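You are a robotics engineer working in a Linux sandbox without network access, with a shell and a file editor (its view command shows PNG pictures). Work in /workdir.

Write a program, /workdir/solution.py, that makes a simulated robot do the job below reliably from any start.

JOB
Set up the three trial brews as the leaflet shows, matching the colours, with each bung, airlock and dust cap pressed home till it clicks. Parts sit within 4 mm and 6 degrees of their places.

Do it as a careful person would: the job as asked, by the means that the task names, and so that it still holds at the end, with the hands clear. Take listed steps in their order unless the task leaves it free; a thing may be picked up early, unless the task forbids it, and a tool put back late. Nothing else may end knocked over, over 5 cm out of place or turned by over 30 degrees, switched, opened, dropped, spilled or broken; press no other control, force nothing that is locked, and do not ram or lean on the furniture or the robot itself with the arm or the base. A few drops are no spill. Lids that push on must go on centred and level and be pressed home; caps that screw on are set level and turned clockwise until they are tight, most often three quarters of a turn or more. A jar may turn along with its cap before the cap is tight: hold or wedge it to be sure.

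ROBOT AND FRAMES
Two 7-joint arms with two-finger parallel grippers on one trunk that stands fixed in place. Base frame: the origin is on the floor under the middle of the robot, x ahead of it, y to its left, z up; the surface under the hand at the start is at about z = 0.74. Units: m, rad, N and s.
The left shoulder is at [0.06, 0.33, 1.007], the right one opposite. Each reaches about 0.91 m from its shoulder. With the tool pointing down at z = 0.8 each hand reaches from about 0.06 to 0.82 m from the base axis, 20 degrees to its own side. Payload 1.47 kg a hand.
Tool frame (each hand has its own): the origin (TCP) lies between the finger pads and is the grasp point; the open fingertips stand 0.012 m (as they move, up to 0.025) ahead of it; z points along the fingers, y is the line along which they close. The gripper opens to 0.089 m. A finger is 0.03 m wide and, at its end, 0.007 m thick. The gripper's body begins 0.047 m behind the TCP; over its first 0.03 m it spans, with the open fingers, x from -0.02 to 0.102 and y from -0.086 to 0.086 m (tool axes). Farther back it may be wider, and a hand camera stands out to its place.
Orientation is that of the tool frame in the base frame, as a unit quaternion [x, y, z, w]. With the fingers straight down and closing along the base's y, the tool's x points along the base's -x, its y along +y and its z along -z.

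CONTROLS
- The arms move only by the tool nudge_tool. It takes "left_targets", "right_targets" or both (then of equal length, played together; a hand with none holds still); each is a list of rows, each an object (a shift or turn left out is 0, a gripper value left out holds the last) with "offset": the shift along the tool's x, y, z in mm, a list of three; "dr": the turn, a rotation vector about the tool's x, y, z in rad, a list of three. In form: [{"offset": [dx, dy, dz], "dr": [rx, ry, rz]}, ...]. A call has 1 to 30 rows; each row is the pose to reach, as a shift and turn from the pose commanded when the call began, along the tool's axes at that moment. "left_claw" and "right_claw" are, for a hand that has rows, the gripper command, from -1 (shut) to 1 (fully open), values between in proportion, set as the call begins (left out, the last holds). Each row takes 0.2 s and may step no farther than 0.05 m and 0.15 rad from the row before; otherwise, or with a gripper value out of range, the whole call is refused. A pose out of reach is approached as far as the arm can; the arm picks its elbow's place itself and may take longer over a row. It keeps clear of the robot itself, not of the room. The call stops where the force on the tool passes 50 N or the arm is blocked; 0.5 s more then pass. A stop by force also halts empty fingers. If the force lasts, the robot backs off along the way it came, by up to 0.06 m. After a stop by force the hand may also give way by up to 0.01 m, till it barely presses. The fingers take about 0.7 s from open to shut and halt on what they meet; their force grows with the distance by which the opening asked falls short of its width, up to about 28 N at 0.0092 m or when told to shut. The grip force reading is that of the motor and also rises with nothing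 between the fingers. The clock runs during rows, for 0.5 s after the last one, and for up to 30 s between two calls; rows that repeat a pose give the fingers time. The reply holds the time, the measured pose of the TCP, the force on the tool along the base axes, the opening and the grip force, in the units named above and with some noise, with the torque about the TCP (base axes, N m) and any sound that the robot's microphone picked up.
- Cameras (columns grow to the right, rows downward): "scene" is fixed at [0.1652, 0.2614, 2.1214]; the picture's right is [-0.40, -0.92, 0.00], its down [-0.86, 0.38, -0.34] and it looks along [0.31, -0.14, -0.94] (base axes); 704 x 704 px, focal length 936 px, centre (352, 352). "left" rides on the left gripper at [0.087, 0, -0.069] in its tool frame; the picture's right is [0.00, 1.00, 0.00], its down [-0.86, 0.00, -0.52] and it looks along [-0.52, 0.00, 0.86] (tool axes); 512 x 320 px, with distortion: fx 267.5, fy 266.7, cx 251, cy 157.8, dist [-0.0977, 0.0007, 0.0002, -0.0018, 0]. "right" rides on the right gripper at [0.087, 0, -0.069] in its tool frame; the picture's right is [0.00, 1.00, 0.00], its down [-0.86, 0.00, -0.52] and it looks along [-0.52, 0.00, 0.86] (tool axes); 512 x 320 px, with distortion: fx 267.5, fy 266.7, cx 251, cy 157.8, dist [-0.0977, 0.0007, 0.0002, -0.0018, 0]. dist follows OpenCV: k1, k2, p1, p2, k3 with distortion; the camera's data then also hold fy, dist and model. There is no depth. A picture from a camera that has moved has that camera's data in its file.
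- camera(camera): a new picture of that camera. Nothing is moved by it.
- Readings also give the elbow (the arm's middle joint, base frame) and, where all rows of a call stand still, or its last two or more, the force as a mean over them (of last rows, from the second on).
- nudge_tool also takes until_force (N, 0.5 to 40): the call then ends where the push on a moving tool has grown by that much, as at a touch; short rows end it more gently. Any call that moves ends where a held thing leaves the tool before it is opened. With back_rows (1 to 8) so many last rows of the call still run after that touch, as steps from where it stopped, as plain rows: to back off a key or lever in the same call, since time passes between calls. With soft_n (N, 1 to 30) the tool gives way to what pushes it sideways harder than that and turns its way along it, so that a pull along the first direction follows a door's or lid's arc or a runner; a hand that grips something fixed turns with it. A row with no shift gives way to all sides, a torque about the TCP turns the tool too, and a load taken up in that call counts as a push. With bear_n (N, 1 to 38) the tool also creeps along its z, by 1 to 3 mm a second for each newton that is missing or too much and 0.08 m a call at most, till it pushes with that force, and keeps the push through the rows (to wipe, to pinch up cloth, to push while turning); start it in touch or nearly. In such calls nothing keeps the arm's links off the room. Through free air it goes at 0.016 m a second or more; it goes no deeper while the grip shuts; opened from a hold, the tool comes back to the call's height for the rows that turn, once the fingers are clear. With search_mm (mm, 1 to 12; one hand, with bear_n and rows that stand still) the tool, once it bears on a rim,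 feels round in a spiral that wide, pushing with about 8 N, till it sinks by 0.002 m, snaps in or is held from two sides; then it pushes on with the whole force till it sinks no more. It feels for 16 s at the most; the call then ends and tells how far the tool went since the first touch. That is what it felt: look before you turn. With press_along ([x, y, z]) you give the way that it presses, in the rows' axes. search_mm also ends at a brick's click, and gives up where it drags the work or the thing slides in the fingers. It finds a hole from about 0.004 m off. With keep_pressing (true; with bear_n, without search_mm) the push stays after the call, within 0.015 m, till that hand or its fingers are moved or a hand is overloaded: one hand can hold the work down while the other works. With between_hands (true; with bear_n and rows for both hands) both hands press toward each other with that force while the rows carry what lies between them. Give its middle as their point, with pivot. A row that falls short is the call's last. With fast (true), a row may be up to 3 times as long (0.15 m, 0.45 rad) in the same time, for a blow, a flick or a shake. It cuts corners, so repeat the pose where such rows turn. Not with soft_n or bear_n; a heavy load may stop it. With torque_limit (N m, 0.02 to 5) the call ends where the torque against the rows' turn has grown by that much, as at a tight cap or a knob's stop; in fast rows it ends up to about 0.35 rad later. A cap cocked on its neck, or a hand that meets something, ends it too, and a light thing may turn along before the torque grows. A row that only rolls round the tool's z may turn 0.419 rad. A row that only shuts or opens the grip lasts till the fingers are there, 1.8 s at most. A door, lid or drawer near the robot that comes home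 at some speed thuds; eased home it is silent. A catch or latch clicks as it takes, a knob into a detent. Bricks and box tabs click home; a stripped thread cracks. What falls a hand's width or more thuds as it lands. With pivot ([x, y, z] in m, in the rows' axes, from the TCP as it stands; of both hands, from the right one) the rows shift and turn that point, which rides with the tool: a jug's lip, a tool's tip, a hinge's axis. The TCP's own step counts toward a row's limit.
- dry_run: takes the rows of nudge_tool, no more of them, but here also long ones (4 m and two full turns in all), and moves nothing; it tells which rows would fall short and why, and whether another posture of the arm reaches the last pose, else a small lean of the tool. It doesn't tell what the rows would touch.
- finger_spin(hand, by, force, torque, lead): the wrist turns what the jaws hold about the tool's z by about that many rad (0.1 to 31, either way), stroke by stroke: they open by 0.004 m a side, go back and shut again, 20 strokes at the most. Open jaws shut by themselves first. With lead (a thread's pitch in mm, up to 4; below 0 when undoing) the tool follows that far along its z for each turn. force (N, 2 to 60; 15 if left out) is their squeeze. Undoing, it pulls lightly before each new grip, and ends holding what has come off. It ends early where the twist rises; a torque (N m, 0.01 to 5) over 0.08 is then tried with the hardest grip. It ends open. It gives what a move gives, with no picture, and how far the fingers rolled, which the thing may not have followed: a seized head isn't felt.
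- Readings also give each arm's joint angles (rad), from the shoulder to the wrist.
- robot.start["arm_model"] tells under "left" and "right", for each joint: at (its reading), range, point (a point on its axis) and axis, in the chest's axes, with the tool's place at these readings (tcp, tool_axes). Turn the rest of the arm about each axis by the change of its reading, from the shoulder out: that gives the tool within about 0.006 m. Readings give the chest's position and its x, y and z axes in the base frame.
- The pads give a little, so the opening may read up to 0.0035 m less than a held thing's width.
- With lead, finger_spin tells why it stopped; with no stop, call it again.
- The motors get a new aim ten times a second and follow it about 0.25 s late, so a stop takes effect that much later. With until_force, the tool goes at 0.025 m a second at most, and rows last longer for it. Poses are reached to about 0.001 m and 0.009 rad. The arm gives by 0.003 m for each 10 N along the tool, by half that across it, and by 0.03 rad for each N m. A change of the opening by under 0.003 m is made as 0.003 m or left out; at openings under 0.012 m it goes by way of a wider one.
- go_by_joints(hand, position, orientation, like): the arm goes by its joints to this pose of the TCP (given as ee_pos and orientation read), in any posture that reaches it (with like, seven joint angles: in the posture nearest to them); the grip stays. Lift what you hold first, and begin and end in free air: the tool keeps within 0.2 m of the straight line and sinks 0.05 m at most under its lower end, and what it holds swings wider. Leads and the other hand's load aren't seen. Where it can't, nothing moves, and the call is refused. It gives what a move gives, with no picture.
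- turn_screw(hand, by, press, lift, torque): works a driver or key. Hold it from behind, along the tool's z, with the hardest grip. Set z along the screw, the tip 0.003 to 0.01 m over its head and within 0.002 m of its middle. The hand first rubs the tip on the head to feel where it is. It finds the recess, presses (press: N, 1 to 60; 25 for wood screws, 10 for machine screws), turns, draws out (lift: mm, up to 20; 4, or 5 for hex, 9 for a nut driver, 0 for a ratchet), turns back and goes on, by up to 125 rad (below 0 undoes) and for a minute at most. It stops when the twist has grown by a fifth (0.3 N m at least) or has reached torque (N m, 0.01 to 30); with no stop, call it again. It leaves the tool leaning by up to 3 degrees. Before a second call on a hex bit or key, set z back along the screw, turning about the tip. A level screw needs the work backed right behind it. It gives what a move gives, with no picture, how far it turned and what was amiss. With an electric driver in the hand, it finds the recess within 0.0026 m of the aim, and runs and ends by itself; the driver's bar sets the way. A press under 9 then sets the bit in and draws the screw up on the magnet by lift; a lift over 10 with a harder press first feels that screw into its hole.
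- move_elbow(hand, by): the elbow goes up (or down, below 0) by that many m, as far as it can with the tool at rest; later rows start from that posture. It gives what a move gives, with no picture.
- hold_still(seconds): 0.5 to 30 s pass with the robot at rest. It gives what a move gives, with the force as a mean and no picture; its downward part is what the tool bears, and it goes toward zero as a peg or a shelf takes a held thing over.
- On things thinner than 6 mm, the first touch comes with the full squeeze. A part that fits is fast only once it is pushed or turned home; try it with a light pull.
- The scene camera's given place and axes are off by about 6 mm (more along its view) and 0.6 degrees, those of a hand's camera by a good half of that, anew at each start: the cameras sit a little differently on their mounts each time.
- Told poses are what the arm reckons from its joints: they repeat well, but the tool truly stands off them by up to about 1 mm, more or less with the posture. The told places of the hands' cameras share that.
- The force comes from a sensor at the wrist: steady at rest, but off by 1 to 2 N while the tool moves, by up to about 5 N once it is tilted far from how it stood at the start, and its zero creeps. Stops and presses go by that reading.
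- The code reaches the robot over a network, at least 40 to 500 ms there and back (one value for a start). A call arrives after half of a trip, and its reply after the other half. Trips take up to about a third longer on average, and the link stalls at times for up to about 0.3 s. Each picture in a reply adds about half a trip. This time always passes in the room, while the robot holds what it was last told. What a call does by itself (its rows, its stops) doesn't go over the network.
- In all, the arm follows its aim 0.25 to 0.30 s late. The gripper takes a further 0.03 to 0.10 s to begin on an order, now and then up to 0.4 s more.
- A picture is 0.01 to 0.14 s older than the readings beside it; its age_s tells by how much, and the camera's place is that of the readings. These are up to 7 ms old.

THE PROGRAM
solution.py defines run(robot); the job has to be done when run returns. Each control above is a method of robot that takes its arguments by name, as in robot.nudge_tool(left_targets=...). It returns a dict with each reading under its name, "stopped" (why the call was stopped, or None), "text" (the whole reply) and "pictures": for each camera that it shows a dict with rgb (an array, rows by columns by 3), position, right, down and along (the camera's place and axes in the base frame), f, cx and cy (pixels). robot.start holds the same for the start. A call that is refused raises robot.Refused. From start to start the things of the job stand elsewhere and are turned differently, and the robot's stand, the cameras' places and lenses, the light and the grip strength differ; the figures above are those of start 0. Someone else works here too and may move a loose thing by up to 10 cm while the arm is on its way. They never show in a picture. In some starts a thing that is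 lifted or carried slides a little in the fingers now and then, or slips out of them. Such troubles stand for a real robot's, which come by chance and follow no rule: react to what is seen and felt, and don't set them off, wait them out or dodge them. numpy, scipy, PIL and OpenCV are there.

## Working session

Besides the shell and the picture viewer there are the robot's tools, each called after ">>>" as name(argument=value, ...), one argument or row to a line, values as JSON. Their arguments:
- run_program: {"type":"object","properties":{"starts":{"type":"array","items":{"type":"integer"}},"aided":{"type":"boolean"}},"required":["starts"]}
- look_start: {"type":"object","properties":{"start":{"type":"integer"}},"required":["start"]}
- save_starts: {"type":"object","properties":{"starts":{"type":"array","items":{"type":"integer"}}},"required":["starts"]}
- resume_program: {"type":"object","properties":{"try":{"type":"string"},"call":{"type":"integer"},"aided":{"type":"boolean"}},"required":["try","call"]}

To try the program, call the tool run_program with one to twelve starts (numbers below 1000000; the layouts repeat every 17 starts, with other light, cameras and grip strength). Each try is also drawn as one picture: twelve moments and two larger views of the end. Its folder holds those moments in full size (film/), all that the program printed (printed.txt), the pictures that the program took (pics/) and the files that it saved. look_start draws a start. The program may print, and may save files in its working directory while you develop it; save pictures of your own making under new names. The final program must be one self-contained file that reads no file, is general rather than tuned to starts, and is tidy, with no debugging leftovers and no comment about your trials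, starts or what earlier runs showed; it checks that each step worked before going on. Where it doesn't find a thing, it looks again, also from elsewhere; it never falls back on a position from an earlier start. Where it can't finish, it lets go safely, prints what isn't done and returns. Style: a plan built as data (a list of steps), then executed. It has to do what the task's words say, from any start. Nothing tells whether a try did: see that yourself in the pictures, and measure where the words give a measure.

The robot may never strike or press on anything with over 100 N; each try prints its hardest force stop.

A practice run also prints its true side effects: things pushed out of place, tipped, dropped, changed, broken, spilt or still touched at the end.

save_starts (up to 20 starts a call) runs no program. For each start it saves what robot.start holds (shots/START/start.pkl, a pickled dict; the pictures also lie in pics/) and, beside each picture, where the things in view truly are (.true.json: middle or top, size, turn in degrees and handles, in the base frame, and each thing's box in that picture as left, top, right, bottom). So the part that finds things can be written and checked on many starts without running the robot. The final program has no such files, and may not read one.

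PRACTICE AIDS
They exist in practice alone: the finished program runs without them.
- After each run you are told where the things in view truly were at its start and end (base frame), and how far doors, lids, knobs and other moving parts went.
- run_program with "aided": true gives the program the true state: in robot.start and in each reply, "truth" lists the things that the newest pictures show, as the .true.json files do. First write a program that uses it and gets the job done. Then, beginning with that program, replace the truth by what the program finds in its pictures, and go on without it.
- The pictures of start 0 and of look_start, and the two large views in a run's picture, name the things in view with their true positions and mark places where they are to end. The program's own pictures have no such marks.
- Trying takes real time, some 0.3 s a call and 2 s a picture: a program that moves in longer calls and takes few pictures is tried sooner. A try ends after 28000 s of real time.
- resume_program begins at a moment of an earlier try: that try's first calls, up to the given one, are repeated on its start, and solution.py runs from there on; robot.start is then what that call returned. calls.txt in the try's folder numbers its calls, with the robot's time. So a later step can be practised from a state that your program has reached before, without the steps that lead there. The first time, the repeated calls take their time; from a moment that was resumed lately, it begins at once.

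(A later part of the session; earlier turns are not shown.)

```bash
cd /workdir && cat src/i_scene.py src/j_plan.py
```

```text
# ----------------------------------------------------------------------------------------------
# What is known of the table
# ----------------------------------------------------------------------------------------------
def masked(view, parts):
    """A copy of a view without what some parts cover."""
    view = copy.copy(view)
    view.open = view.open.copy()
    for part in parts:
        where, distance = drawn(view, part, part.kind.solid)
        view.open[where] *= distance > 0.002
    return view


class Scene:
    def __init__(self, arms):
        self.bases = [Balls(arm.kinematics.shoulder - np.arange(0, 0.3, 0.05)[:, None] * UP, np.full(6, 0.085))
                      for arm in arms]
        self.floor = [Box.between((0.15, -1, 0), (1.5, 1, 0.92))]  # until the table has been seen
        self.fixtures = [Box.between((0.85, -1, 0), (1.5, 1, 1.01))]
        self.leaflet, self.cloth, self.table, self.holder = [], [], None, None
        self.loose = {}             # by kind and colour
        self.placed = {colour: [] for colour in COLOURS}

    def brew(self, colour):
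        """What stands in a well so far, as one part."""
        return Part.standing(BREW_WITH[self.placed[colour][-1]], colour, self.seat(BOTTLE, colour).foot)

    def seat(self, kind, colour):
        """A part as it is to end."""
        return Part.standing(kind, colour, self.holder.well(colour) + (BREW_WITH[kind].height - kind.height - BOTTLE.sinks) * UP)

    def parts(self, without=None):
        """The loose parts and the brews, but for the one that a given part is or belongs to."""
        parts = list(self.loose.values()) + [self.brew(colour) for colour in COLOURS if self.placed[colour]]
        return [part for part in parts if not without or part.colour != without.colour or part.distance(without.middle) > 0]

    def furniture(self):
        return self.bases + self.fixtures + self.leaflet + self.cloth + ([self.holder.box()] if self.holder else [])

    def missing(self):
        return [(kind, colour) for kind in KINDS for colour in COLOURS
                if (kind, colour) not in self.loose and kind not in self.placed[colour]]

    def take_in(self, views):
        """Finds everything anew in views of the whole table."""
        if self.table is None:
            table = find_table(views)
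            (_, right, _), (back, left, _) = FLOOR_PLAN[table].min(0), FLOOR_PLAN[table].max(0)
            boards = find_boards(views, table)
            self.floor = [Box.between((-0.1, -1.5, 0), (1.5, 1.5, TABLE))] + boards[:2]
            self.fixtures = boards[2:] + [Box.between((back + 0.01, -2, 0), (2, 2, 2.5)),
                                          Box.between((-1, left + 0.03, 0), (2, 2, 2.5)),
                                          Box.between((-1, -2, 0), (2, right - 0.03, 2.5))]
            self.table = table
        self.leaflet = find_leaflet(views) or self.leaflet
        holder = find_holder(views, self.table)
        self.holder = holder or self.holder
        if self.holder:
            self.cloth = find_cloth(views, self.table, self.floor[1:] + self.leaflet + [self.holder.box()])
            self.loose = {}
            self.search(views)
        if not holder:
            raise Trouble("the holder is not in sight")

    def search(self, views):
        """Looks in some views for the parts whose place isn't known."""
        cells = FLOOR_PLAN[np.ix_(self.table.any(1), self.table.any(0))]
        solid = self.leaflet + [self.holder.box()]
        for group, colour in itertools.product((KINDS[:1], KINDS[1:]), COLOURS):
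            kinds = [kind for kind in group if (kind, colour) in self.missing()]
            if kinds:
                taken = self.floor[1:] + self.furniture() + [part for part in self.parts()
                                                             if part.colour == colour or part.kind.liquid]
                points = sightings(views, colour + " liquid" * kinds[0].liquid, cells, taken, 3 * len(kinds) + 1)
                for part in find_parts(views, kinds, colour, points, solid):
                    self.loose[part.kind, colour] = part

    def of(self, views, part):
        """The views that show a part, without what stands before it."""
        others = [other for other in self.parts(without=part) if norm(other.middle - part.middle) < 0.25]
        return [masked(view, [other for other in others if norm(other.middle - view.eye) < norm(part.middle - view.eye)])
                for view in views if showing([view], part.middle) or showing([view], part.top)]

    def review(self, views, wanted):
        """Fits a part and its neighbours to new views, and looks for those that are no longer there."""
        gone = False
        for key, part in list(self.loose.items()):
            near = self.of(views, part) if norm(part.middle - wanted.middle) < 0.16 else []
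            if part is wanted or len(near) > 2:
                fits = [settled(near, part)] if near else []
                if part is wanted and near:
                    fits += [settled(near, guess) for guess in guesses(near, part.kind, part.colour, part.middle, [])[:2]]
                score, fit = max(((credibility(near, fit), fit) for fit in fits), key=lambda fit: fit[0], default=(0, None))
                if score > CREDIBLE:
                    self.loose[key] = fit
                else:
                    del self.loose[key]
                    gone = True
        if gone:
            self.search(views)

    def follow_holder(self, views):
        """Finds the holder again in close views."""
        holder, dots = align_holder(views, self.holder)
        holder = holder if dots >= 2 else find_holder(views, self.table) or (holder if dots else None)
        if not holder:
            raise Trouble("the holder is not where it was")
        self.holder = holder

    def fit_brew(self, views, colour):
        """What stands in a well, as the views show it."""
        brew = self.brew(colour)
        near = self.of(views, brew)
        rocking = np.c_[np.eye(3)[:2] * brew.kind.height / 2, np.eye(3)[:2]]
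        brew = fit_edges(near, brew, np.vstack([0.1 * SLIDING, 0.02 * UNTURNED[2:], 0.02 * rocking])) if near else brew
        if not near or credibility(near, brew) < CREDIBLE:
            raise Trouble(f"the {colour} bottle isn't seen in its well")
        return brew

    def free_spots(self, count):
        """Places on the table with plenty of room round them."""
        spots = FLOOR_PLAN[ndimage.binary_erosion(self.table, iterations=round(0.1 / CELL))][::7] + TABLE * UP
        scores = (clearance(self.furniture() + self.parts(), spots[:, None] + 0.015 * UP, enough=0.13)
                  + 2 * clearance(self.floor[1:], spots[:, None], enough=0.06)
                  - 0.15 * np.hypot(spots[:, 0] - 0.45, np.abs(spots[:, 1]) - 0.25))
        chosen = []
        for _ in range(count):
            chosen.append(spots[scores.argmax()])
            scores[norm(spots - chosen[-1]) < 0.2] = -np.inf
        return chosen


# ----------------------------------------------------------------------------------------------
# Planning how to take, set down and see a part
# ----------------------------------------------------------------------------------------------
SPINS = pose(turn(circle(24)[:, None] * UP))
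OPENINGS = ((0.016, 0.0), (0.008, 0.7))                             # wider than the part, and the cost of that
TOUCHING = 0.0015                                                   # the least room for the hand
HOVER = 0.075                                                       # how far over its goal the hand stops to look
PRESSING_GAP = 0.022


@dataclass(eq=False)
class Hold:
    tool: np.ndarray        # in the part's frame
    width: float
    use: int
    cost: float
    family: tuple           # holds that differ only by a shift


@dataclass(eq=False)
class Reach:
    """A tool pose, and how an arm gets there: from a posture, straight along a way."""
    arm: Arm
    tool: np.ndarray
    way: np.ndarray         # from the goal back to where it begins
    posture: np.ndarray
    opening: float
    cost: float
    hold: Hold = None


def contact(tools, grip):
    """For tool poses round a part's axis: how long a line the pads touch of a cylinder, and the height of its middle."""
    low, high, radius, _ = grip
    heights = np.arange(low + 0.0005, high, 0.001)
    points = apply(np.linalg.inv(tools), grid((-0.004, 0.004), [0], heights))
    depth = fingertip(2 * radius) - points[..., 2]
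    touched = ((np.abs(points[..., 0]) < 0.016) & (depth > 0) & (depth < 0.034)).reshape(len(tools), 2, -1).all(1)
    return 0.001 * touched.sum(1), touched @ heights / np.maximum(touched.sum(1), 1)


@lru_cache
def holds(kind):
    """The ways in which the jaws can hold a kind of part."""
    found, below = [], Part.standing(BELOW[kind], "", (kind.sinks - BELOW[kind].height) * UP)
    whole = Part.standing(kind, "", np.zeros(3))
    for grip, degrees, side, aside in itertools.product(kind.grips, range(0, 181, 15), (1, -1), np.arange(-0.012, 0.013, 0.004)):
        low, high, radius, use = grip
        axes = leaning(0.0, np.radians(degrees), side)
        tools = pose(axes, grid([aside], [0], np.arange(low - 0.02, high + 0.02, 0.001)) - axes[:, 2] * (fingertip(2 * radius) - 0.015))
        length, middle = contact(tools, grip)
        cost = (1.5 * (1 - np.minimum(length / min(high - low, 0.024), 1)) + 15 * np.abs(middle - (low + high) / 2)
                + 20 * abs(aside) + 0.5 * (degrees / 90) ** 2 + 0.2 * (side < 0))
        possible = (length > 0.0055) & (hand_room([whole], tools, 2 * radius + 0.008, 0.01) > TOUCHING)
        seats = possible & (hand_room([below], tools, 2 * radius, 0.01) > TOUCHING) & (degrees <= 90) & (use != FOR_SHIFTING)
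        for chosen, own_use in ((seats, use), (possible & (use != FOR_UPRIGHT) & ~seats.any(), FOR_SHIFTING)):
            ranked = np.flatnonzero(chosen)[np.argsort(cost[chosen])]
            for index in ranked[:1].tolist() + [i for i in ranked if i - ranked[0] in (-4, 4, -12, 12)]:
                found.append(Hold(tools[index], 2 * radius, own_use, cost[index], (low, degrees, side)))
    if kind.height < WIDE_OPEN - 0.01:
        for side, aside, depth in itertools.product((1, -1), (-0.008, 0, 0.008), (0.006, 0.011)):
            axes = np.array([[0, 0, 1], [side, 0, 0], [0, side, 0]])
            tool = pose(axes, whole.middle - axes @ (aside, 0, fingertip(kind.height) - depth))
            found.append(Hold(tool, kind.height, FOR_SHIFTING, 1.2 + 30 * abs(aside) - 30 * depth, ("ends", side)))
    return found


@lru_cache
def presses(kind):
    """Tool poses, in a part's frame, with the fingertips on the middle of its top."""
    leans = np.radians((0, 15, 30, 45))
    return [Hold(pose(axes, kind.height * UP - axes @ (-0.016 * (lean > 0), 0, fingertip(PRESSING_GAP))), PRESSING_GAP,
                 FOR_ALL, 2 * lean + 0.3 * (lean > 0), (lean,)) for lean, axes in zip(leans, leaning(0.0, leans))]


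def rate(arm, tools, ways, width, opening, things, floor, close):
    """The costs of tool poses (infinite where they can't be reached) and the postures at the start of their ways.

    The hand keeps well clear of the things, and just clear of the floor and what is close to it on purpose."""
    costs, postures = np.zeros(len(tools)), np.zeros((len(tools), 7))

    def judge(test):
        alive = np.flatnonzero(np.isfinite(costs))
        if len(alive):
            costs[alive] += test(alive)

    def penalty(room, ample):
        return np.where(room > TOUCHING, ramp(room, ample, TOUCHING) ** 2, np.inf)

    def reachable(alive):
        there, strain = arm.kinematics.solve(tools[alive], 2)
        postures[alive], reached = arm.kinematics.follow(shifted(tools[alive], ways[alive]), there, 6)
        room = np.minimum(*(clearance(things + floor, *arm.links(ends)[1:]) for ends in (there, postures[alive])))
        return np.where(reached, strain + arm.kinematics.strain(postures[alive]) / 2, np.inf) + penalty(room, 0.04)

    def along_way(alive):
        poses = [shifted(tools[alive], share * ways[alive]) for share in (0, 0.2, 0.5, 1)]
        return (2 * penalty(np.min([hand_room(things, at, opening, 0.012) for at in poses], 0), 0.012)
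                + penalty(np.min([hand_room(floor + close, at, opening, 0.004) for at in poses], 0), 0.0035))

    judge(lambda alive: np.where((tools[alive, 2, 2] < 0.05) & (np.abs(tools[alive, 2, 1]) < 0.55), 2 * np.abs(tools[alive, 2, 1]), np.inf))
    judge(lambda alive: penalty(hand_room(floor, tools[alive], width, 0.004, tips_only=True), 0.0035))
    judge(lambda alive: 0.5 * penalty(hand_room(things, tools[alive], opening, 0.008, tips_only=True), 0.008))
    judge(reachable)
    judge(along_way)
    return costs, postures


def reaches(arm, frames, options, things, floor, close, straight_up=False, openings=OPENINGS):
    """The best way to reach each of some holds on a part that may be at any of some frames, the best first."""
    best = {}
    for width, (spare, extra) in itertools.product({hold.width for hold in options}, openings):
        own = [hold for hold in options if hold.width == width and not (hold in best and best[hold].cost < hold.cost + extra + 1)]
        if not own:
            continue
        tools = (frames @ np.array([hold.tool for hold in own])[:, None]).reshape(-1, 4, 4)
        across = tools[:, :3, 1]
        ways = HOVER * (np.tile(UP, (len(tools), 1)) if straight_up else unit(UP - across * across[:, 2:]))
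        opening = min(width + spare, WIDE_OPEN)
        costs, postures = rate(arm, tools, ways, width, opening, things, floor, close)
        costs += 0.1 * norm(postures - arm.posture)
        for row, hold in enumerate(own):
            i = row * len(frames) + costs[row * len(frames):(row + 1) * len(frames)].argmin()
            if costs[i] + hold.cost + extra < (best[hold].cost if hold in best else np.inf):
                best[hold] = Reach(arm, tools[i], ways[i], postures[i], opening, costs[i] + hold.cost + extra, hold)
    return sorted(best.values(), key=lambda reach: reach.cost)


def best_of_families(found, count=2):
    chosen = []
    for reach in found:
        if sum(other.hold.family == reach.hold.family for other in chosen) < count:
            chosen.append(reach)
    return chosen


def viewpoints(arm, point, distance, things, blockers):
    """Postures from which the camera has a point in plain sight, with their costs and the directions of sight."""
    if arm.held and arm.held.kind.liquid:
        axis = arm.tool[:3, :3] @ arm.held.axis
        axes = SPINS[:, :3, :3] @ turn(unit(np.cross(axis, UP)) * angle_between(axis, UP)) @ arm.tool[:3, :3]
    else:
        axes = leaning(*grid(circle(12), np.radians((-20, 0, 25, 50, 70))).T)
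    spots = np.array([(0.5, 0.36), (0.25, 0.36), (0.75, 0.36), (0.5, 0.2)])
    sights = arm.camera.sight(spots * arm.camera.shape[::-1]) @ arm.camera.on_tool[:3, :3].T
    eye, lengths = arm.camera.on_tool[:3, 3], np.linspace(0.1, 1, 12)[:, None, None]
    if arm.held:
        sights = sights[arm.held.distance(eye + distance * lengths * sights).min(0) > 0.018]
    targets = np.vstack([eye + far * sights for far in (distance, distance + 0.07)])
    tools = pose(axes[:, None], point - np.einsum("aij,tj->ati", axes, targets)).reshape(-1, 4, 4)
    rays = point - apply(tools, eye)
    slant = angle_between(rays, -UP)
    postures, costs = arm.kinematics.solve(tools, 2)
    costs += 8 * (norm(rays) - distance) + 3 * (slant - 0.7) ** 2 + np.where(slant > 1.1, np.inf, 0)
    costs += 2 * ramp(clearance(blockers, np.moveaxis(point - rays * (0.1 + 0.9 * lengths), 0, 1), enough=0.012), 0.012, 0)
    usable = np.flatnonzero(costs < 6)
    usable = usable[arm.room(postures[usable], things)[1] > 0.03] if len(usable) else usable
    return postures[usable], costs[usable], unit(rays[usable])
```

```bash
cd /workdir && cat src/k_job.py; cat data.py tscene.py tplan.py t.py mont.py
```

```text
# ----------------------------------------------------------------------------------------------
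# The job
# ----------------------------------------------------------------------------------------------
SURVEY = ((0.44, -0.13, -30, 50), (0.43, -0.34, 30, 50), (0.62, -0.24, 0, 40), (0.64, -0.32, 60, 5), (0.70, -0.45, -60, 5))
SURVEY_HEIGHT = 1.16        # of the camera; above: its x and y and the tool's azimuth and lean, for the right hand
HOPS = np.vstack([np.zeros(3), 0.002 * heading(circle(6)[[0, 3, 1, 4, 2, 5]]), 0.0038 * heading(circle(10))])
PROBE_FORCE, PRESS_FORCES = 6, (22, 38)
ENTERED = 0.0045            # how deep a part must have gone to be in, not on the rim


class Job:
    def __init__(self, robot):
        readings = dict(robot.start)
        self.arms = [Arm(robot, readings, hand) for hand in HANDS]
        self.scene = Scene(self.arms)
        self.first_views = [arm.view() for arm in self.arms]
        self.random = np.random.default_rng(0)
        self.clicked = set()

    # -- Moving about and looking

    def other(self, arm):
        return self.arms[1 - self.arms.index(arm)]

    def things(self, arm, without=None):
        """What an arm has to keep clear of while the other is parked, apart from the floor."""
        other = self.other(arm)
        return self.scene.furniture() + self.scene.parts(without) + [other.body(other.parked)]

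    def park(self, arm):
        other = self.other(arm)
        arm.travel(arm.parked, self.scene.floor + self.scene.furniture() + self.scene.parts() + [other.body(other.posture)])

    def send(self, arm, posture):
        self.park(self.other(arm))
        arm.travel(posture, self.things(arm) + self.scene.floor)

    def nearer(self, point):
        return min(self.arms, key=lambda arm: norm(arm.kinematics.shoulder - point))

    def survey(self):
        """Looks over the whole table with both hands; a second time from other places."""
        views, self.first_views = self.first_views, []
        scatter = 0 if views else np.array([0.05, 0.07, 25, 8])
        for arm, side in zip(self.arms[::-1], (1, -1)):
            for x, y, azimuth, lean in SURVEY + scatter * self.random.normal(size=np.shape(SURVEY)):
                axes = leaning(side * np.radians(azimuth), np.radians(lean))
                postures, strain = arm.kinematics.solve(pose(axes, (x, side * y, SURVEY_HEIGHT) - axes @ arm.camera.on_tool[:3, 3])[None])
                if np.isfinite(strain[0]) and arm.room(postures, self.things(arm) + self.scene.floor)[1][0] > 0.02:
                    with contextlib.suppress(NoWay):
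                        self.send(arm, postures[0])
                        views.append(arm.look())
        if self.scene.table is None:
            calibrate(views)
        self.scene.take_in(views)

    def inspect(self, arm, part, count, towards=None):
        """Close views of a part from several sides, the last from near a posture if one is given."""
        blockers = self.scene.furniture() + self.scene.parts(without=part)
        postures, costs, sights = viewpoints(arm, part.middle, 0.17 + part.kind.size, self.things(arm) + self.scene.floor, blockers)
        views = []
        while len(views) < count and np.isfinite(costs).any():
            last = towards is not None and len(views) == count - 1
            best = np.argmin(costs + (norm(postures - towards) if last else 0.3 * norm(postures - arm.posture)))
            costs[best] = np.inf
            with contextlib.suppress(NoWay):
                self.send(arm, postures[best])
                views.append(self.look_past(arm))
                costs += 3 * ramp(angle_between(sights, sights[best]), 1.1, 0)
        if not views:
            raise Trouble(f"there is no way to look at the {part}")
        return views

    def look_past(self, arm):
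        """A view without what the hand holds; from it, the place of that in the fingers is measured."""
        view = arm.look()
        if not arm.held:
            return view
        part, (x, y, z) = arm.held.moved(view.tool), view.tool[:3, :3].T
        lever = part.middle - view.tool[:3, 3] - 0.01 * z
        freedom = [np.r_[shift, 0, 0, 0] for shift in (0.003 * x, 0.0006 * y, 0.003 * z)]
        freedom += [np.r_[np.cross(swing, lever), np.cross(swing, part.axis)] for swing in (0.1 * y, 0.015 * np.cross(y, part.axis))]
        part = fit_edges([view], part, np.array(freedom))
        arm.held = part.moved(np.linalg.inv(view.tool))
        return masked(view, [part])

    def find(self, kind, colour):
        """A loose part, with fresh close views of it."""
        for _ in range(4):
            if (kind, colour) not in self.scene.loose:
                self.survey()
            if part := self.scene.loose.get((kind, colour)):
                views = self.inspect(self.nearer(part.middle), part, 3)
                self.scene.review(views, part)
                now = self.scene.loose.get((kind, colour))
                if now and norm(now.middle - part.middle) < 0.02:
                    return now, views
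        raise Trouble(f"the {colour} {kind.name} was not found")

    # -- Taking and setting down

    def choose(self, part, uses, goals, close):
        """The best way to take a part so that it can then be set down at one of some frames; None if there is none."""
        options = [hold for hold in holds(part.kind) if hold.use in uses and (hold.use != FOR_UPRIGHT or part.lean < 0.2)]
        plans = []
        for arm in self.arms:
            things = self.things(arm, without=part)
            picks = best_of_families(reaches(arm, part.frame @ SPINS, options, things, self.scene.floor, [part]))
            things = [thing for thing in things if not any(isinstance(thing, Part) and overlap(thing, near) for near in close)]
            puts = {put.hold: put for put in reaches(arm, goals, [pick.hold for pick in picks], things, self.scene.floor, close)}
            plans += [(pick.cost + puts[pick.hold].cost - pick.hold.cost, pick, puts[pick.hold]) for pick in picks if pick.hold in puts]
        return min(plans, key=lambda plan: plan[0] + self.random.normal(0, 0.05), default=(np.inf, None, None))

    def resting_frames(self, kind):
        """Frames of a part at rest on free spots of the table."""
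        parts = [Part(kind, "", np.zeros(3), axis) for lean in kind.rests
                 for axis in heading(np.pi + np.radians((0, -30, 30, -60, 60, -90, 90)) if lean else [0]) * np.sin(lean) + UP * np.cos(lean)]
        return np.concatenate([shifted(part.frame, spot - part.lowest * UP) @ SPINS
                               for spot in self.scene.free_spots(2) for part in parts])

    def take(self, part, views, reach):
        arm = reach.arm
        self.send(arm, reach.posture)
        arm.jaws(reach.opening)
        last = self.scene.of([arm.look()], part)
        now = fit_edges(self.scene.of(views, part) + last, part, 0.05 * UNTURNED)
        if last and credibility(last, now) < 0.6 * CREDIBLE:
            raise Trouble(f"the {part} is no longer where it was")
        goal = shifted(reach.tool, now.middle - part.middle)
        arm.move(shifted(goal, reach.way))
        arm.line(goal, until_force=8)
        arrived = norm(arm.tool[:3, 3] - goal[:3, 3]) < 0.004
        inside = now.moved(np.linalg.inv(arm.tool))
        if arrived:
            arm.jaws(0)
        if not arrived or not -0.007 < arm.gap - reach.hold.width < 0.004:
            self.let_go(reach)
            raise Trouble(f"the fingers missed the {part}")
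        axis = unit(inside.axis * (1, 0, 1)) if abs(inside.axis[1]) < 0.7 else unit(inside.axis * (0, 1, 0))
        arm.held = replace(inside, middle=inside.middle * (1, 0, 1), axis=axis)
        del self.scene.loose[part.kind, part.colour]
        arm.move(shifted(arm.tool, HOVER * UP), within=0.01)

    def let_go(self, reach):
        arm = reach.arm
        arm.held = None
        arm.jaws(reach.opening)
        arm.move(shifted(arm.tool, reach.way), within=0.01, step=0.04)

    def replan(self, arm, hold, goals, close):
        """The best way to set down what an arm holds, as it truly lies in the fingers."""
        things = [thing for thing in self.things(arm) if not any(isinstance(thing, Part) and overlap(thing, near) for near in close)]
        found = reaches(arm, goals, [replace(hold, tool=np.linalg.inv(arm.held.frame))], things, self.scene.floor, close)
        if not found:
            raise Trouble(f"there is no way to set down the {arm.held}")
        return found[0]

    def set_aside(self, arm, hold, goals):
        """Lays what an arm holds on a free spot of the table."""
        reach = self.replan(arm, hold, goals, [])
        self.send(arm, reach.posture)
        arm.line(shifted(reach.tool, -0.002 * UP), until_force=4)
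        part = arm.held.moved(arm.tool)
        self.scene.loose[part.kind, part.colour] = part
        self.let_go(reach)

    # -- The steps

    def place(self, kind, colour):
        """Takes a part to its seat, by way of the table if it can't be gripped as it lies."""
        for shifts in range(4):
            part, views = self.find(kind, colour)
            seat = self.scene.seat(kind, colour)
            cost, pick, put = self.choose(part, (FOR_ALL, FOR_UPRIGHT), seat.frame @ SPINS, self.beneath(seat))
            if cost > 7 + 3 * shifts:
                goals = self.resting_frames(kind)
                detour, first, _ = self.choose(part, (FOR_ALL, FOR_UPRIGHT, FOR_SHIFTING), goals, [])
                if detour + 2 < cost:
                    self.take(part, views, first)
                    self.look_past(first.arm)
                    self.set_aside(first.arm, first.hold, goals)
                    continue
            if not pick:
                break
            self.take(part, views, pick)
            return self.insert(put)
        raise Trouble(f"there is no way to take the {colour} {kind.name}")

    def beneath(self, seat):
        return [self.scene.brew(seat.colour)] if self.scene.placed[seat.colour] else []

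    def aim(self, views, kind, colour):
        """A part as it is to sit on what the views show."""
        self.scene.follow_holder(views)
        if kind == BOTTLE:
            return self.scene.seat(kind, colour)
        brew = self.scene.fit_brew(views, colour)
        return Part.standing(kind, colour, brew.top - kind.sinks * brew.axis, brew.axis)

    def insert(self, planned):
        arm, kind, colour = planned.arm, planned.arm.held.kind, planned.arm.held.colour
        seat = self.scene.seat(kind, colour)
        target = self.beneath(seat) or [self.scene.holder.dot(colour)]
        views = self.inspect(arm, target[0], 2, towards=planned.posture)
        seat = self.aim(views, kind, colour)
        reach = self.replan(arm, planned.hold, seat.frame @ SPINS, self.beneath(seat))
        self.send(arm, reach.posture)
        views.append(self.look_past(arm))
        seat = self.aim(views, kind, colour)
        held = arm.held.moved(arm.tool)
        swing = turn(unit(np.cross(held.axis, seat.axis)) * angle_between(held.axis, seat.axis))
        seated = pose(swing @ arm.tool[:3, :3], seat.foot + swing @ (arm.tool[:3, 3] - held.foot))
        self.enter(arm, seated, kind)
        self.scene.placed[colour].append(kind)
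        if kind != BOTTLE:
            self.push(arm, kind, colour)
        self.let_go(reach)

    def enter(self, arm, seated, kind):
        """Lowers a part gently into its seat. Where it lands on the rim, it is tried again close by."""
        for hop in HOPS:
            arm.move(shifted(seated, hop + (kind.sinks + 0.005) * UP), within=0.0006)
            arm.line(shifted(seated, hop - 0.003 * UP), step=0.004, until_force=PROBE_FORCE)
            if kind.sinks - (arm.tool[2, 3] - seated[2, 3]) > max(ENTERED, 0.35 * kind.sinks):
                return
            arm.line(shifted(arm.tool, 0.006 * UP))
        arm.move(shifted(seated, HOVER * UP), within=0.01)
        raise Trouble(f"the {arm.held} would not go in")

    def push(self, arm, kind, colour):
        """Bears down, harder if need be, till there is a click."""
        before = arm.clicks
        for force in PRESS_FORCES:
            arm.bear_down(force, 16)
            if arm.clicks > before:
                return self.clicked.add((kind, colour))

    def press(self, kind, colour):
        """Presses a part home from above with the fingertips, unless it has clicked already."""
        if (kind, colour) in self.clicked:
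            return
        brew = self.scene.brew(colour)
        views = self.inspect(self.nearer(brew.middle), brew, 2)
        self.scene.follow_holder(views)
        brew = self.scene.fit_brew(views, colour)
        frames = Part.standing(kind, colour, brew.top - (kind.height - 0.003) * UP).frame @ SPINS
        found = [reach for arm in self.arms for reach in reaches(arm, frames, presses(kind), self.things(arm, without=brew),
                                                                 self.scene.floor, [], openings=((0.0, 0.0),))]
        if not found:
            raise Trouble(f"there is no way to press on the {colour} {kind.name}")
        reach = min(found, key=lambda reach: reach.cost)
        self.send(reach.arm, reach.posture)
        reach.arm.jaws(PRESSING_GAP)
        reach.arm.line(shifted(reach.tool, -0.008 * UP), until_force=PROBE_FORCE)
        self.push(reach.arm, kind, colour)
        self.let_go(reach)
        if (kind, colour) not in self.clicked:
            raise Trouble(f"the {colour} {kind.name} has not clicked")

    def recover(self):
        for arm in self.arms:
            if arm.held:
                hold = Hold(None, arm.gap + 0.002, FOR_ALL, 0, ())
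                self.set_aside(arm, hold, self.resting_frames(arm.held.kind))


def run(robot):
    job = Job(robot)
    job.survey()
    for kind in KINDS:
        waiting = sorted(COLOURS, key=lambda colour: -getattr(job.scene.loose.get((kind, colour)), "lean", 0))
        for _ in range(9):
            if not waiting:
                break
            colour = waiting.pop(0)
            try:
                if kind not in job.scene.placed[colour]:
                    job.place(kind, colour)
                if kind != BOTTLE:
                    job.press(kind, colour)
            except Trouble as trouble:
                print(trouble)
                waiting.append(colour)
                job.recover()
        if waiting:
            break
    for arm in job.arms:
        job.park(arm)
import pickle,glob,sys,time
from scipy.optimize import least_squares
from mont import mont
for f in sorted(glob.glob('src/*.py')): exec(compile(open(f).read(),f,'exec'))
np.set_printoptions(suppress=True,linewidth=200,precision=4)
def load(d):
    log=pickle.load(open(d+'/log.pkl','rb'));cams={};views=[];truth={}
    for e in log:
        h=e['hand'];r=e['read'];T=pose(Rotation.from_quat(r[h+'_orientation']).as_matrix(),r[h+'_ee_pos'])
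        if h not in cams: cams[h]=Camera(e['pic'],T)
        v=View(cams[h],e['pic'],T,r[h+'_finger_gap']);v.hand=h;views.append(v)
        for t in (e.get('truth') or []): truth[(t['name'],tuple(t['centre']))]=t
    for h,c in cams.items():
        M=np.array([np.linalg.inv(v.tool)@v.told for v in views if v.hand==h])
        c.on_tool=pose(Rotation.from_matrix(M[:,:3,:3]).mean().as_matrix(),M[:,:3,3].mean(0))
    for v in views: v.tool=v.told@np.linalg.inv(v.camera.on_tool)
    return cams,views,list(truth.values())
RUNS=[f'runs/006_start{s}' for s in (0,1,2,3,4,6,8,11,12,14)]
def calib(d,cams,views):
    x=pickle.load(open('cal.pkl','rb'))[d]
    for k,c in enumerate(cams.values()): c.error=x[6*k:6*k+6].copy()
    for v in views: v.settle()
def paint(cams,views):
    for h,c in cams.items():
        px=np.concatenate([w.raw[w.open>0][::7] for w in views if w.hand==h]).astype(float)
        g=(px[:,1]>px[:,0]*0.95)&(px[:,1]>px[:,2]*1.15)&(px[:,1]>60);c.table_colour=np.median(px[g],0)
    for v in views: v.paint()
def ready(d):
    cams,views,truth=load(d);calib(d,cams,views);paint(cams,views);return cams,views,truth
KN={'trial bottle':BOTTLE,'bored bung':BUNG,'airlock':AIRLOCK,'dust cap':CAP}
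def overlay(v,parts,centre,r,size=300,solid=False):
    p=v.project(centre);half=r*267/norm(centre-v.eye);S=size/2/half
    M=np.array([[S,0,size/2-S*p[0]],[0,S,size/2-S*p[1]]]);im=cv2.warpAffine(v.raw[...,::-1].copy(),M,(size,size),flags=cv2.INTER_CUBIC)
    g=(np.indices((size,size))[::-1].reshape(2,-1).T-M[:,2])/S;rays=v.rays(g)
    for pt in parts:
        for cyl,col in ((pt.kind.painted,(255,255,255)),(pt.kind.solid,(255,255,0)))[:1+solid]:
            m=(outline_distance(v.eye,rays,pt.foot,pt.axis,cyl).reshape(size,size)<0).astype('u1')
            e=(m-cv2.erode(m,np.ones((3,3))))>0;e&=(np.indices(e.shape).sum(0)%4<2);im[e]=col
    return im
def close0():
    cams,views,truth=load(RUNS[0]);calib(RUNS[0],cams,views)
    extra=[]
    for c in pickle.load(open('runs/004_start0/log.pkl','rb')):
        (h,p),=c['pictures'].items();v=View(cams[h],p,Camera.told(p)@np.linalg.inv(cams[h].on_tool),.0888);v.hand=h;extra.append(v)
    paint(cams,views+extra);return cams,views,extra,truth
def fits(d):
    K={k.name:k for k in KN.values()}
    return [(Part(K[n],c,m,a),t) for n,c,m,a,t in pickle.load(open('fits.pkl','rb'))[d]]
def close10():
    cams,views,truth=load('runs/005_start10');calibrate(views);ex=[]
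    for n in ('008','009','010','011','012','013'):
        for i,e in enumerate(pickle.load(open(f'runs/{n}_start10/log.pkl','rb'))):
            h=e['hand'];v=View(cams[h],e['pic'],Camera.told(e['pic'])@np.linalg.inv(cams[h].on_tool),e['read'][h+'_finger_gap']);v.hand=h;v.truth=e['truth'];v.name=f'{n}.{i}';v.paint();ex.append(v)
    for v in views: v.paint()
    return cams,views,ex
def eov(v,parts,centre,r,size=300,gain=1):
    p=v.project(centre);half=r*267/norm(centre-v.eye);S=size/2/half
    M=np.array([[S,0,size/2-S*p[0]],[0,S,size/2-S*p[1]]]);im=cv2.warpAffine(cv2.convertScaleAbs(v.raw[...,::-1].copy(),alpha=gain),M,(size,size),flags=cv2.INTER_CUBIC)
    for pt in parts:
        P,px,n=edges_of(v,pt)
        for q in px@M[:,:2].T+M[:,2]: cv2.circle(im,(int(round(q[0])),int(round(q[1]))),1,(255,255,255),-1)
    return im
exec(open('data.py').read())
class Fake:
    Refused=KeyError
def describe(r):
    if r is None: return None
    T=r.tool;return f"{r.arm.hand[0]} fam{r.hold.family} c{r.cost:.1f}(h{r.hold.cost:.1f}) lean{np.degrees(angle_between(T[:3,2],-UP)):.0f} az{np.degrees(np.arctan2(T[1,2],T[0,2])):.0f} op{r.opening*1000:.0f}"
def getjob(d):
    s=int(d.split('start')[1]);f=Fake();f.start=pickle.load(open(f'shots/{s}/start.pkl','rb'))
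    job=Job(f);cams,views,truth=ready(d);sc=job.scene
    import os
    fn=f'v/scene{s}.pkl'
    if os.path.exists(fn):
        P=pickle.load(open(fn,'rb'));sc.search=lambda v:None;sc.take_in(views);del sc.search
        for k,c,m,a in P: sc.loose[KINDS[k],c]=Part(KINDS[k],c,m,a)
    else:
        sc.take_in(views)
        if not sc.missing(): pickle.dump([(KINDS.index(p.kind),p.colour,p.middle,p.axis) for p in sc.loose.values()],open(fn,'wb'))
    for a in job.arms: a.readings[a.hand+'_joint angles']=a.parked
    return job,views,truth
exec(open('data.py').read())
class Fake:
    Refused=KeyError
def describe(r):
    if r is None: return None
    T=r.tool;return f"{r.arm.hand[0]} fam{r.hold.family} c{r.cost:.1f} lean{np.degrees(angle_between(T[:3,2],-UP)):.0f} az{np.degrees(np.arctan2(T[1,2],T[0,2])):.0f} op{r.opening*1000:.0f}"
for k in KINDS:
    t0=time.time();H=holds(k);print(k.name,len(H),[sum(h.use==u for h in H) for u in range(3)],round(time.time()-t0,1),sorted({h.family[1] for h in H if h.use==0}))
for d in RUNS[int(sys.argv[1])::2]:
    s=int(d.split('start')[1]);f=Fake();f.start=pickle.load(open(f'shots/{s}/start.pkl','rb'))
    job=Job(f);cams,views,truth=ready(d);t0=time.time();job.scene.take_in(views);sc=job.scene
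    print(d,'missing',[(k.name,c) for k,c in sc.missing()],round(time.time()-t0))
    for a in job.arms: a.readings[a.hand+'_joint angles']=a.parked
    for kind in KINDS:
        for c in sorted(COLOURS,key=lambda c:-sc.loose[kind,c].lean):
            t0=time.time();part=sc.loose[kind,c];seat=sc.seat(kind,c)
            cost,pick,put=job.choose(part,(0,1),seat.frame@SPINS,job.beneath(seat))
            vp=viewpoints(job.nearer(part.middle),part.middle,0.17+kind.size,job.things(job.nearer(part.middle))+sc.floor,sc.furniture()+sc.parts(part))
            print(f'  {str(part):16s} {np.degrees(part.lean):3.0f} {part.middle[:2].round(2)} {cost:.1f}',describe(pick),'|',describe(put),'vp',len(vp[0]),round(time.time()-t0,1),flush=True)
            if cost>7:
                t0=time.time();c2,p2,u2=job.choose(part,(0,1,2),job.resting_frames(kind),[]);print(f'        shift {c2:.1f}',describe(p2),'|',describe(u2),u2 and u2.tool[:3,3],round(time.time()-t0,1))
            del sc.loose[kind,c];sc.placed[c].append(kind)
exec(open('data.py').read())
def report(parts,truth,d):
    out=[]
    for name,K in KN.items():
        ts=[t for t in truth if t['name']==name]
        for c in COLOURS:
            p=parts.get((K,c))
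            if p is None: out.append(f'  {c} {K.name}: MISSING');continue
            t=min(ts,key=lambda t:norm(p.middle-t['centre']));e=(p.middle-t['centre'])*1000;dt=np.degrees(p.lean)-t['tilt']
            if norm(e)>4 or abs(dt)>6: out.append(f'  {c} {K.name}: err {e.round(1)} tilt {np.degrees(p.lean):.0f} true {t["tilt"]} at {t["centre"]}')
    return out
for d in RUNS[int(sys.argv[1])::2]:
    cams,views,truth=ready(d);t0=time.time()
    table=find_table(views);L=find_leaflet(views);B=find_boards(views,table);H=find_holder(views,table)
    C=find_cloth(views,table,L+B+[H.box()]);t1=time.time()
    parts={};cells=FLOOR_PLAN[np.ix_(table.any(1),table.any(0))]
    taken=L+B+[H.box()]+C
    for c in COLOURS:
        pts=sightings(views,c+' liquid',cells,taken,3)
        for k,p in find_parts(views,(BOTTLE,),c,pts,0.5,L+[H.box()]).items(): parts[k,c]=p
    t2=time.time();taken=taken+list(parts.values())
    for c in COLOURS:
        pts=sightings(views,c,cells,taken,9)
        for k,p in find_parts(views,KINDS[1:],c,pts,0.5,L+[H.box()]).items(): parts[k,c]=p
    print(d,np.diff([t0,t1,t2,time.time()]).round(1));print('\n'.join(report(parts,truth,d)),flush=True)
import cv2,numpy as np,sys
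def mont(ims,cols,out,scale=1):
    ims=[cv2.imread(i) if isinstance(i,str) else i for i in ims]
    h=max(i.shape[0] for i in ims);w=max(i.shape[1] for i in ims)
    ims=[cv2.copyMakeBorder(i,0,h-i.shape[0],0,w-i.shape[1],0) for i in ims]
    while len(ims)%cols: ims.append(np.zeros_like(ims[0]))
    m=np.vstack([np.hstack(ims[i:i+cols]) for i in range(0,len(ims),cols)])
    if scale!=1: m=cv2.resize(m,None,fx=scale,fy=scale,interpolation=cv2.INTER_CUBIC if scale>1 else cv2.INTER_AREA)
    cv2.imwrite(out,m)
if __name__=='__main__':
    mont(sys.argv[3:],int(sys.argv[1]),'v/a.png',float(sys.argv[2]))
```

View /workdir/start0/pics/000_scene.png

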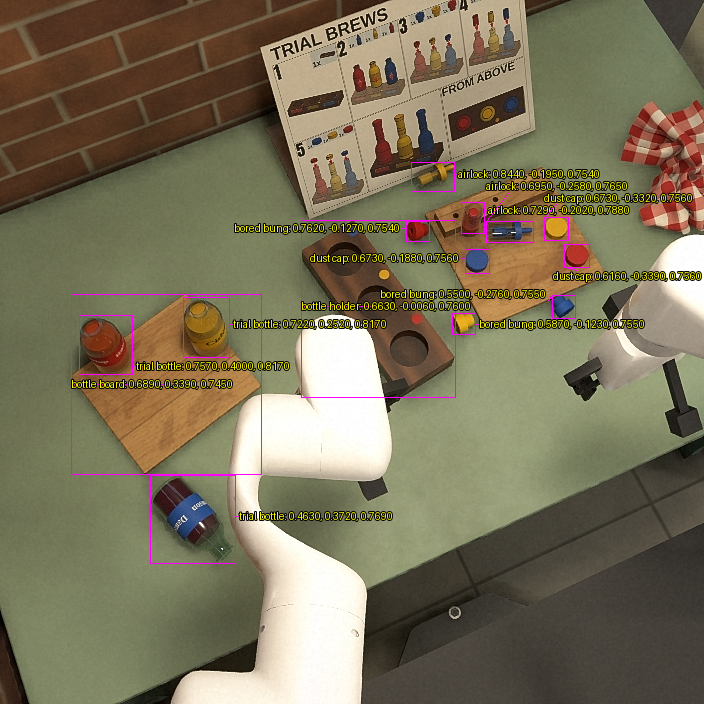

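```bash
cd /workdir && cat o0.txt o1.txt; cat t2.py; ls runs v; cat exp_lib.py; cat runs/013*/calls.txt | tail -20; cat shots/1/pics/000_scene.true.json | head -c 1500
```

```text
bottle 459 [121, 252, 86] 1.8 [45, 60, 75, 90]
bung 568 [98, 0, 470] 0.7 [0, 15, 30, 45, 60, 75, 90]
airlock 868 [340, 0, 528] 2.1 [0, 15, 30, 45, 60, 75, 90]
dust cap 676 [354, 0, 322] 0.8 [0, 15, 30, 45, 60, 75, 90]
runs/006_start0 missing [('airlock', 'blue')] 20
  blue bottle       91 [0.46 0.37] 1.9 l fam(0.04, 60, 1) c1.6 lean34 az44 op74 | l fam(0.04, 60, 1) c0.6 lean60 az-30 op74 vp 291 0.5
  red bottle         0 [0.76 0.4 ] 0.4 l fam(0.116, 15, 1) c0.2 lean15 az0 op48 | l fam(0.116, 15, 1) c0.2 lean15 az-30 op48 vp 137 6.1
  yellow bottle      0 [0.72 0.25] 0.4 l fam(0.116, 15, 1) c0.2 lean15 az0 op48 | l fam(0.116, 15, 1) c0.2 lean15 az-30 op48 vp 200 6.4
  blue bung         91 [ 0.55 -0.28] 2.4 r fam(0.014, 90, -1) c1.2 lean1 az8 op46 | r fam(0.014, 90, -1) c2.3 lean90 az75 op46 vp 295 0.2
  yellow bung       91 [ 0.59 -0.12] inf None | None vp 179 0.2
        shift 1.5 r fam(0.014, 105, -1) c1.3 lean14 az89 op46 | r fam(0.014, 105, -1) c1.2 lean15 az150 op46 [ 0.4537 -0.2493  0.7724] 0.7
  red bung          67 [ 0.76 -0.13] 3.4 r fam(0.014, 60, -1) c3.0 lean15 az-35 op46 | r fam(0.014, 60, -1) c1.6 lean60 az120 op46 vp 70 0.3
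Traceback (most recent call last):
  File "/workdir/tplan.py", line 15, in <module>
    for c in sorted(COLOURS,key=lambda c:-sc.loose[kind,c].lean):
             ~~~~~~^^^^^^^^^^^^^^^^^^^^^^^^^^^^^^^^^^^^^^^^^^^^^
  File "/workdir/tplan.py", line 15, in <lambda>
    for c in sorted(COLOURS,key=lambda c:-sc.loose[kind,c].lean):
                                          ~~~~~~~~^^^^^^^^
KeyError: (Kind(name='airlock', painted=((0.0, 0.046, 0.0038), (0.02, 0.032, 0.0148), (0.045, 0.064, 0.0073)), solid=((0.0, 0.02, 0.004), (0.02, 0.072, 0.015)), rims=((0.02, 0.0148), (0.032, 0.0148), (0.064, 0.0073), (0.072, 0.0148)), walls=((0.0, 0.02, 0.0038), (0.02, 0.072, 0.0148), (0.045, 0.064, 0.0073)), grips=((0.024, 0.072, 0.015, 0), (0.0, 0.018, 0.004, 2)), rests=(1.5707963267948966,), sinks=0.02, liquid=False), 'blue')
bottle 459 [121, 252, 86] 1.8 [45, 60, 75, 90]
bung 568 [98, 0, 470] 0.7 [0, 15, 30, 45, 60, 75, 90]
airlock 868 [340, 0, 528] 1.9 [0, 15, 30, 45, 60, 75, 90]
dust cap 676 [354, 0, 322] 0.7 [0, 15, 30, 45, 60, 75, 90]
runs/006_start1 missing [] 20
  blue bottle       91 [0.6  0.59] 1.3 l fam(0.04, 75, 1) c0.7 lean16 az-96 op74 | l fam(0.04, 75, 1) c0.9 lean75 az75 op74 vp 164 0.6
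  yellow bottle     77 [0.61 0.2 ] 2.7 l fam(0.04, 90, 1) c1.4 lean20 az-140 op74 | l fam(0.04, 90, 1) c1.8 lean90 az-90 op74 vp 256 0.9
  red bottle         0 [0.7  0.48] 0.5 l fam(0.116, 30, 1) c0.3 lean30 az30 op48 | l fam(0.116, 30, 1) c0.3 lean30 az-15 op48 vp 188 8.3
  red bung           0 [ 0.59 -0.24] 1.3 l fam(0.014, 30, 1) c1.1 lean30 az-45 op46 | l fam(0.014, 30, 1) c1.0 lean30 az-15 op46 vp 303 2.6
  yellow bung        0 [ 0.58 -0.15] 1.0 l fam(0.014, 15, 1) c0.8 lean15 az-60 op46 | l fam(0.014, 15, 1) c0.8 lean15 az-15 op46 vp 292 2.4
  blue bung          0 [ 0.71 -0.17] 1.4 r fam(0.014, 15, 1) c1.2 lean15 az0 op46 | r fam(0.014, 15, 1) c1.0 lean15 az45 op46 vp 195 0.9
  red airlock      103 [ 0.58 -0.09] 1.7 r fam(0.024, 90, 1) c0.9 lean13 az-104 op46 | r fam(0.024, 90, 1) c1.5 lean90 az75 op46 vp 246 0.6
  yellow airlock    90 [ 0.68 -0.23] 4.3 r fam(0.024, 90, -1) c3.7 lean15 az-95 op46 | r fam(0.024, 90, -1) c1.4 lean90 az90 op46 vp 239 0.3
  blue airlock      87 [ 0.71 -0.33] inf None | None vp 212 0.2
        shift 1.5 r fam('ends', -1) c1.4 lean3 az107 op88 | r fam('ends', -1) c1.0 lean0 az15 op88 [ 0.45  -0.255  0.762] 1.2
  red dust cap      24 [ 0.79 -0.22] inf None | None vp 115 0.4
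        shift inf None | None None 0.3
  yellow dust cap    0 [ 0.66 -0.26] inf None | None vp 242 0.4
        shift inf None | None None 0.3
  blue dust cap      0 [ 0.65 -0.11] 1.9 r fam(0.0, 15, 1) c1.7 lean15 az-90 op52 | r fam(0.0, 15, 1) c0.9 lean15 az45 op52 vp 214 0.5
runs/006_start3 missing [('airlock', 'blue')] 19
  yellow bottle     55 [0.69 0.09] 1.1 l fam(0.04, 60, 1) c0.6 lean5 az-87 op74 | l fam(0.04, 60, 1) c0.9 lean60 az30 op74 vp 188 0.8
  red bottle         0 [0.7  0.32] 0.4 l fam(0.116, 15, 1) c0.2 lean15 az0 op48 | l fam(0.116, 15, 1) c0.2 lean15 az-30 op48 vp 175 8.4
  blue bottle        0 [0.62 0.24] 0.5 l fam(0.116, 30, 1) c0.3 lean30 az15 op48 | l fam(0.116, 30, 1) c0.3 lean30 az-45 op48 vp 255 7.1
  red bung          84 [ 0.59 -0.45] 1.7 r fam(0.014, 75, -1) c1.2 lean9 az-7 op46 | r fam(0.014, 75, -1) c1.6 lean75 az-30 op46 vp 288 0.3
  yellow bung        0 [ 0.62 -0.29] 0.9 r fam(0.014, 15, 1) c0.8 lean15 az0 op46 | r fam(0.014, 15, 1) c0.8 lean15 az15 op46 vp 253 2.5
  blue bung          0 [ 0.66 -0.4 ] 0.6 r fam(0.014, 0, 1) c0.4 lean0 az0 op46 | r fam(0.014, 0, 1) c0.4 lean0 az0 op46 vp 239 2.4
Traceback (most recent call last):
  File "/workdir/tplan.py", line 15, in <module>
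    for c in sorted(COLOURS,key=lambda c:-sc.loose[kind,c].lean):
             ~~~~~~^^^^^^^^^^^^^^^^^^^^^^^^^^^^^^^^^^^^^^^^^^^^^
  File "/workdir/tplan.py", line 15, in <lambda>
    for c in sorted(COLOURS,key=lambda c:-sc.loose[kind,c].lean):
                                          ~~~~~~~~^^^^^^^^
KeyError: (Kind(name='airlock', painted=((0.0, 0.046, 0.0038), (0.02, 0.032, 0.0148), (0.045, 0.064, 0.0073)), solid=((0.0, 0.02, 0.004), (0.02, 0.072, 0.015)), rims=((0.02, 0.0148), (0.032, 0.0148), (0.064, 0.0073), (0.072, 0.0148)), walls=((0.0, 0.02, 0.0038), (0.02, 0.072, 0.0148), (0.045, 0.064, 0.0073)), grips=((0.024, 0.072, 0.015, 0), (0.0, 0.018, 0.004, 2)), rests=(1.5707963267948966,), sinks=0.02, liquid=False), 'blue')
exec(open('tscene.py').read())
for d in (RUNS[0],RUNS[3]):
    job,views,truth=getjob(d);sc=job.scene
    cells = FLOOR_PLAN[np.ix_(sc.table.any(1), sc.table.any(0))]
    taken=sc.floor[1:]+sc.furniture()+[p for p in sc.parts() if p.kind.liquid]
    pts=sightings(views,'blue',cells,taken,10);print(np.array(pts));print([t['centre'] for t in truth if t['name']=='airlock'])
    for k in KINDS[1:]: print(k.name,[(round(s,2),p.middle.round(3).tolist(),round(np.degrees(p.lean))) for s,p in candidates(views,k,'blue',pts,sc.leaflet+[sc.holder.box()])])
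runs:
002_start10
003_start0
004_start0
005_start10
006_start0
006_start1
006_start11
006_start12
006_start14
006_start2
006_start3
006_start4
006_start6
006_start8
007_start10
008_start10
009_start10
010_start10
011_start10
012_start10
013_start10

v:
a.png
m0.png
m1.png
m2.png
m3.png
import pickle
class X:
    def __init__(s,robot):
        s.robot=robot; st=robot.start; s.out=open('out.txt','w')
        s.r=dict(st)
        if 'arm_model' not in st: st=dict(st,arm_model=MODEL)
        chest=pose(np.array(st['chest axes']).T,st['chest position'])
        s.K={h:Kinematics(st['arm_model'][h],chest) for h in ('left','right')}
        s.log=[]
    def p(s,*a): print(*a,file=s.out,flush=True)
    def T(s,h): return pose(Rotation.from_quat(s.r[h+'_orientation']).as_matrix(),s.r[h+'_ee_pos'])
    def take(s,r,h,tag=''):
        s.r.update(r)
        extra=[l for l in r['text'].split('\n') if not l.startswith(('left','right','chest','clock'))]
        s.p(tag,h,r.get('clock'),r.get(h+'_ee_pos'),'F',r.get(h+'_force'),'M',r.get(h+'_ft_torque'),'gap',r.get(h+'_finger_gap'),r.get(h+'_grip_force'),'stop',r['stopped'],extra,{k:v for k,v in r.items() if not k.startswith(('left','right','chest','clock','text','pictures','stopped','truth'))})
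        return r
    def go(s,h,T,tag='go'):
        q,st=s.K[h].solve(T[None],6)
        r=s.robot.go_by_joints(hand=h,position=T[:3,3].tolist(),orientation=Rotation.from_matrix(T[:3,:3]).as_quat().tolist(),like=q[0].tolist())
        s.take(r,h,tag); return s.still(h)
    def still(s,h,t=0.5): return s.take(s.robot.hold_still(seconds=t),h,'still')
    def line(s,h,T,step=0.02,claw=None,tag='line',extra=0,**kw):
        A=s.T(h); rel=np.linalg.inv(A)@T; d=rel[:3,3]; w=turn_of(rel[:3,:3])
        n=max(1,int(np.ceil(max(norm(d)/step,norm(w)/0.12))))
        rows=[dict(offset=(d*1000*min(k,n)/n).tolist(),dr=(w*min(k,n)/n).tolist()) for k in range(1,n+1+extra)]
        a={h+'_targets':rows}
        if claw is not None: a[h+'_claw']=claw
        return s.take(s.robot.nudge_tool(**a,**kw),h,tag)
    def rel(s,h,d,**kw): return s.line(h,shifted(s.T(h),np.array(d,float)),**kw)
    def claw(s,h,gap,n=1,tag='claw'):
        return s.take(s.robot.nudge_tool(**{h+'_targets':[dict(offset=[0,0,0])]*n,h+'_claw':float(np.clip(gap/0.089*2-1,-1,1))}),h,tag)
    def stay(s,h,n=3,tag='stay',**kw):
        return s.take(s.robot.nudge_tool(**{h+'_targets':[dict(offset=[0,0,0])]*n},**kw),h,tag)
    def pic(s,h,names=()):
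        c=s.robot.camera(camera=h); 
        if h!='scene': s.log.append(dict(hand=h,pic=c['pictures'][h],read={k:v for k,v in s.r.items() if k!='pictures'},truth=c.get('truth')))
        pickle.dump(s.log,open('log.pkl','wb'))
        for t in c.get('truth') or []:
            if t['name'] in names and abs(t['centre'][1]+0.09)<0.15: s.p('   truth',t['name'],t['centre'],t['tilt'])
        return c
154 258.3 s nudge_tool
155 258.5 s camera
156 262.8 s nudge_tool
157 265.0 s go_by_joints
158 266.2 s hold_still
159 271.6 s go_by_joints
160 272.8 s hold_still
161 273.0 s camera
162 274.9 s nudge_tool
163 276.1 s hold_still
164 276.4 s camera
165 277.7 s nudge_tool
166 277.9 s camera
167 295.8 s nudge_tool
168 296.1 s camera
169 300.9 s nudge_tool
170 301.1 s camera
171 302.9 s nudge_tool
172 304.6 s nudge_tool
173 304.8 s camera
{"time_s": 0.0, "things": [{"name": "bottle holder", "centre": [0.67, 0.103, 0.76], "size": [0.28, 0.1, 0.04], "yaw": 178.0, "tilt": 0, "foot_top_z": [0.74, 0.78], "box": [293, 262, 405, 406]}, {"name": "trial bottle", "centre": [0.698, 0.479, 0.817], "size": [0.058, 0.058, 0.135], "yaw": -75.0, "tilt": 0, "foot_top_z": [0.75, 0.885], "box": [171, 209, 208, 258]}, {"name": "trial bottle", "centre": [0.606, 0.203, 0.784], "size": [0.058, 0.058, 0.135], "yaw": 55.0, "tilt": 76, "foot_top_z": [0.735, 0.832], "box": [253, 309, 322, 353]}, {"name": "trial bottle", "centre": [0.598, 0.594, 0.769], "size": [0.058, 0.058, 0.135], "yaw": -6.0, "tilt": 90, "foot_top_z": [0.73, 0.808], "box": [90, 241, 153, 285]}, {"name": "bored bung", "centre": [0.59, -0.237, 0.764], "size": [0.031, 0.029, 0.028], "yaw": -10.0, "tilt": 0, "foot_top_z": [0.75, 0.778], "box": [488, 431, 507, 449]}, {"name": "airlock", "centre": [0.584, -0.088, 0.762], "size": [0.03, 0.03, 0.072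], "yaw": 131.0, "tilt": 103, "foot_top_z": [0.735, 0.788], "box": [403, 393, 438, 422]}, {"name": "dust cap", "centre": [0.794, -0.224, 0.753], "size": [0.036, 0.036, 0.013], "yaw": 157.0, "tilt": 23, "foot_top_z": [0.738, 0.768], "box": [517, 340, 537, 358]}, {"name": "bored bung", "centre": [0.579, -0.153, 0.764], "size": [0.031, 0.029, 0.028], "yaw": -54.0, "tilt": 0, "foot_top_z": [0.75, 0.778], "box": [444, 416, 462, 435]}, {"name": "airlock", "centre": [0.683, -0.229, 0.764], "size": [0.03, 0.03, 0.072], "yaw": 87.0, "tilt"
```

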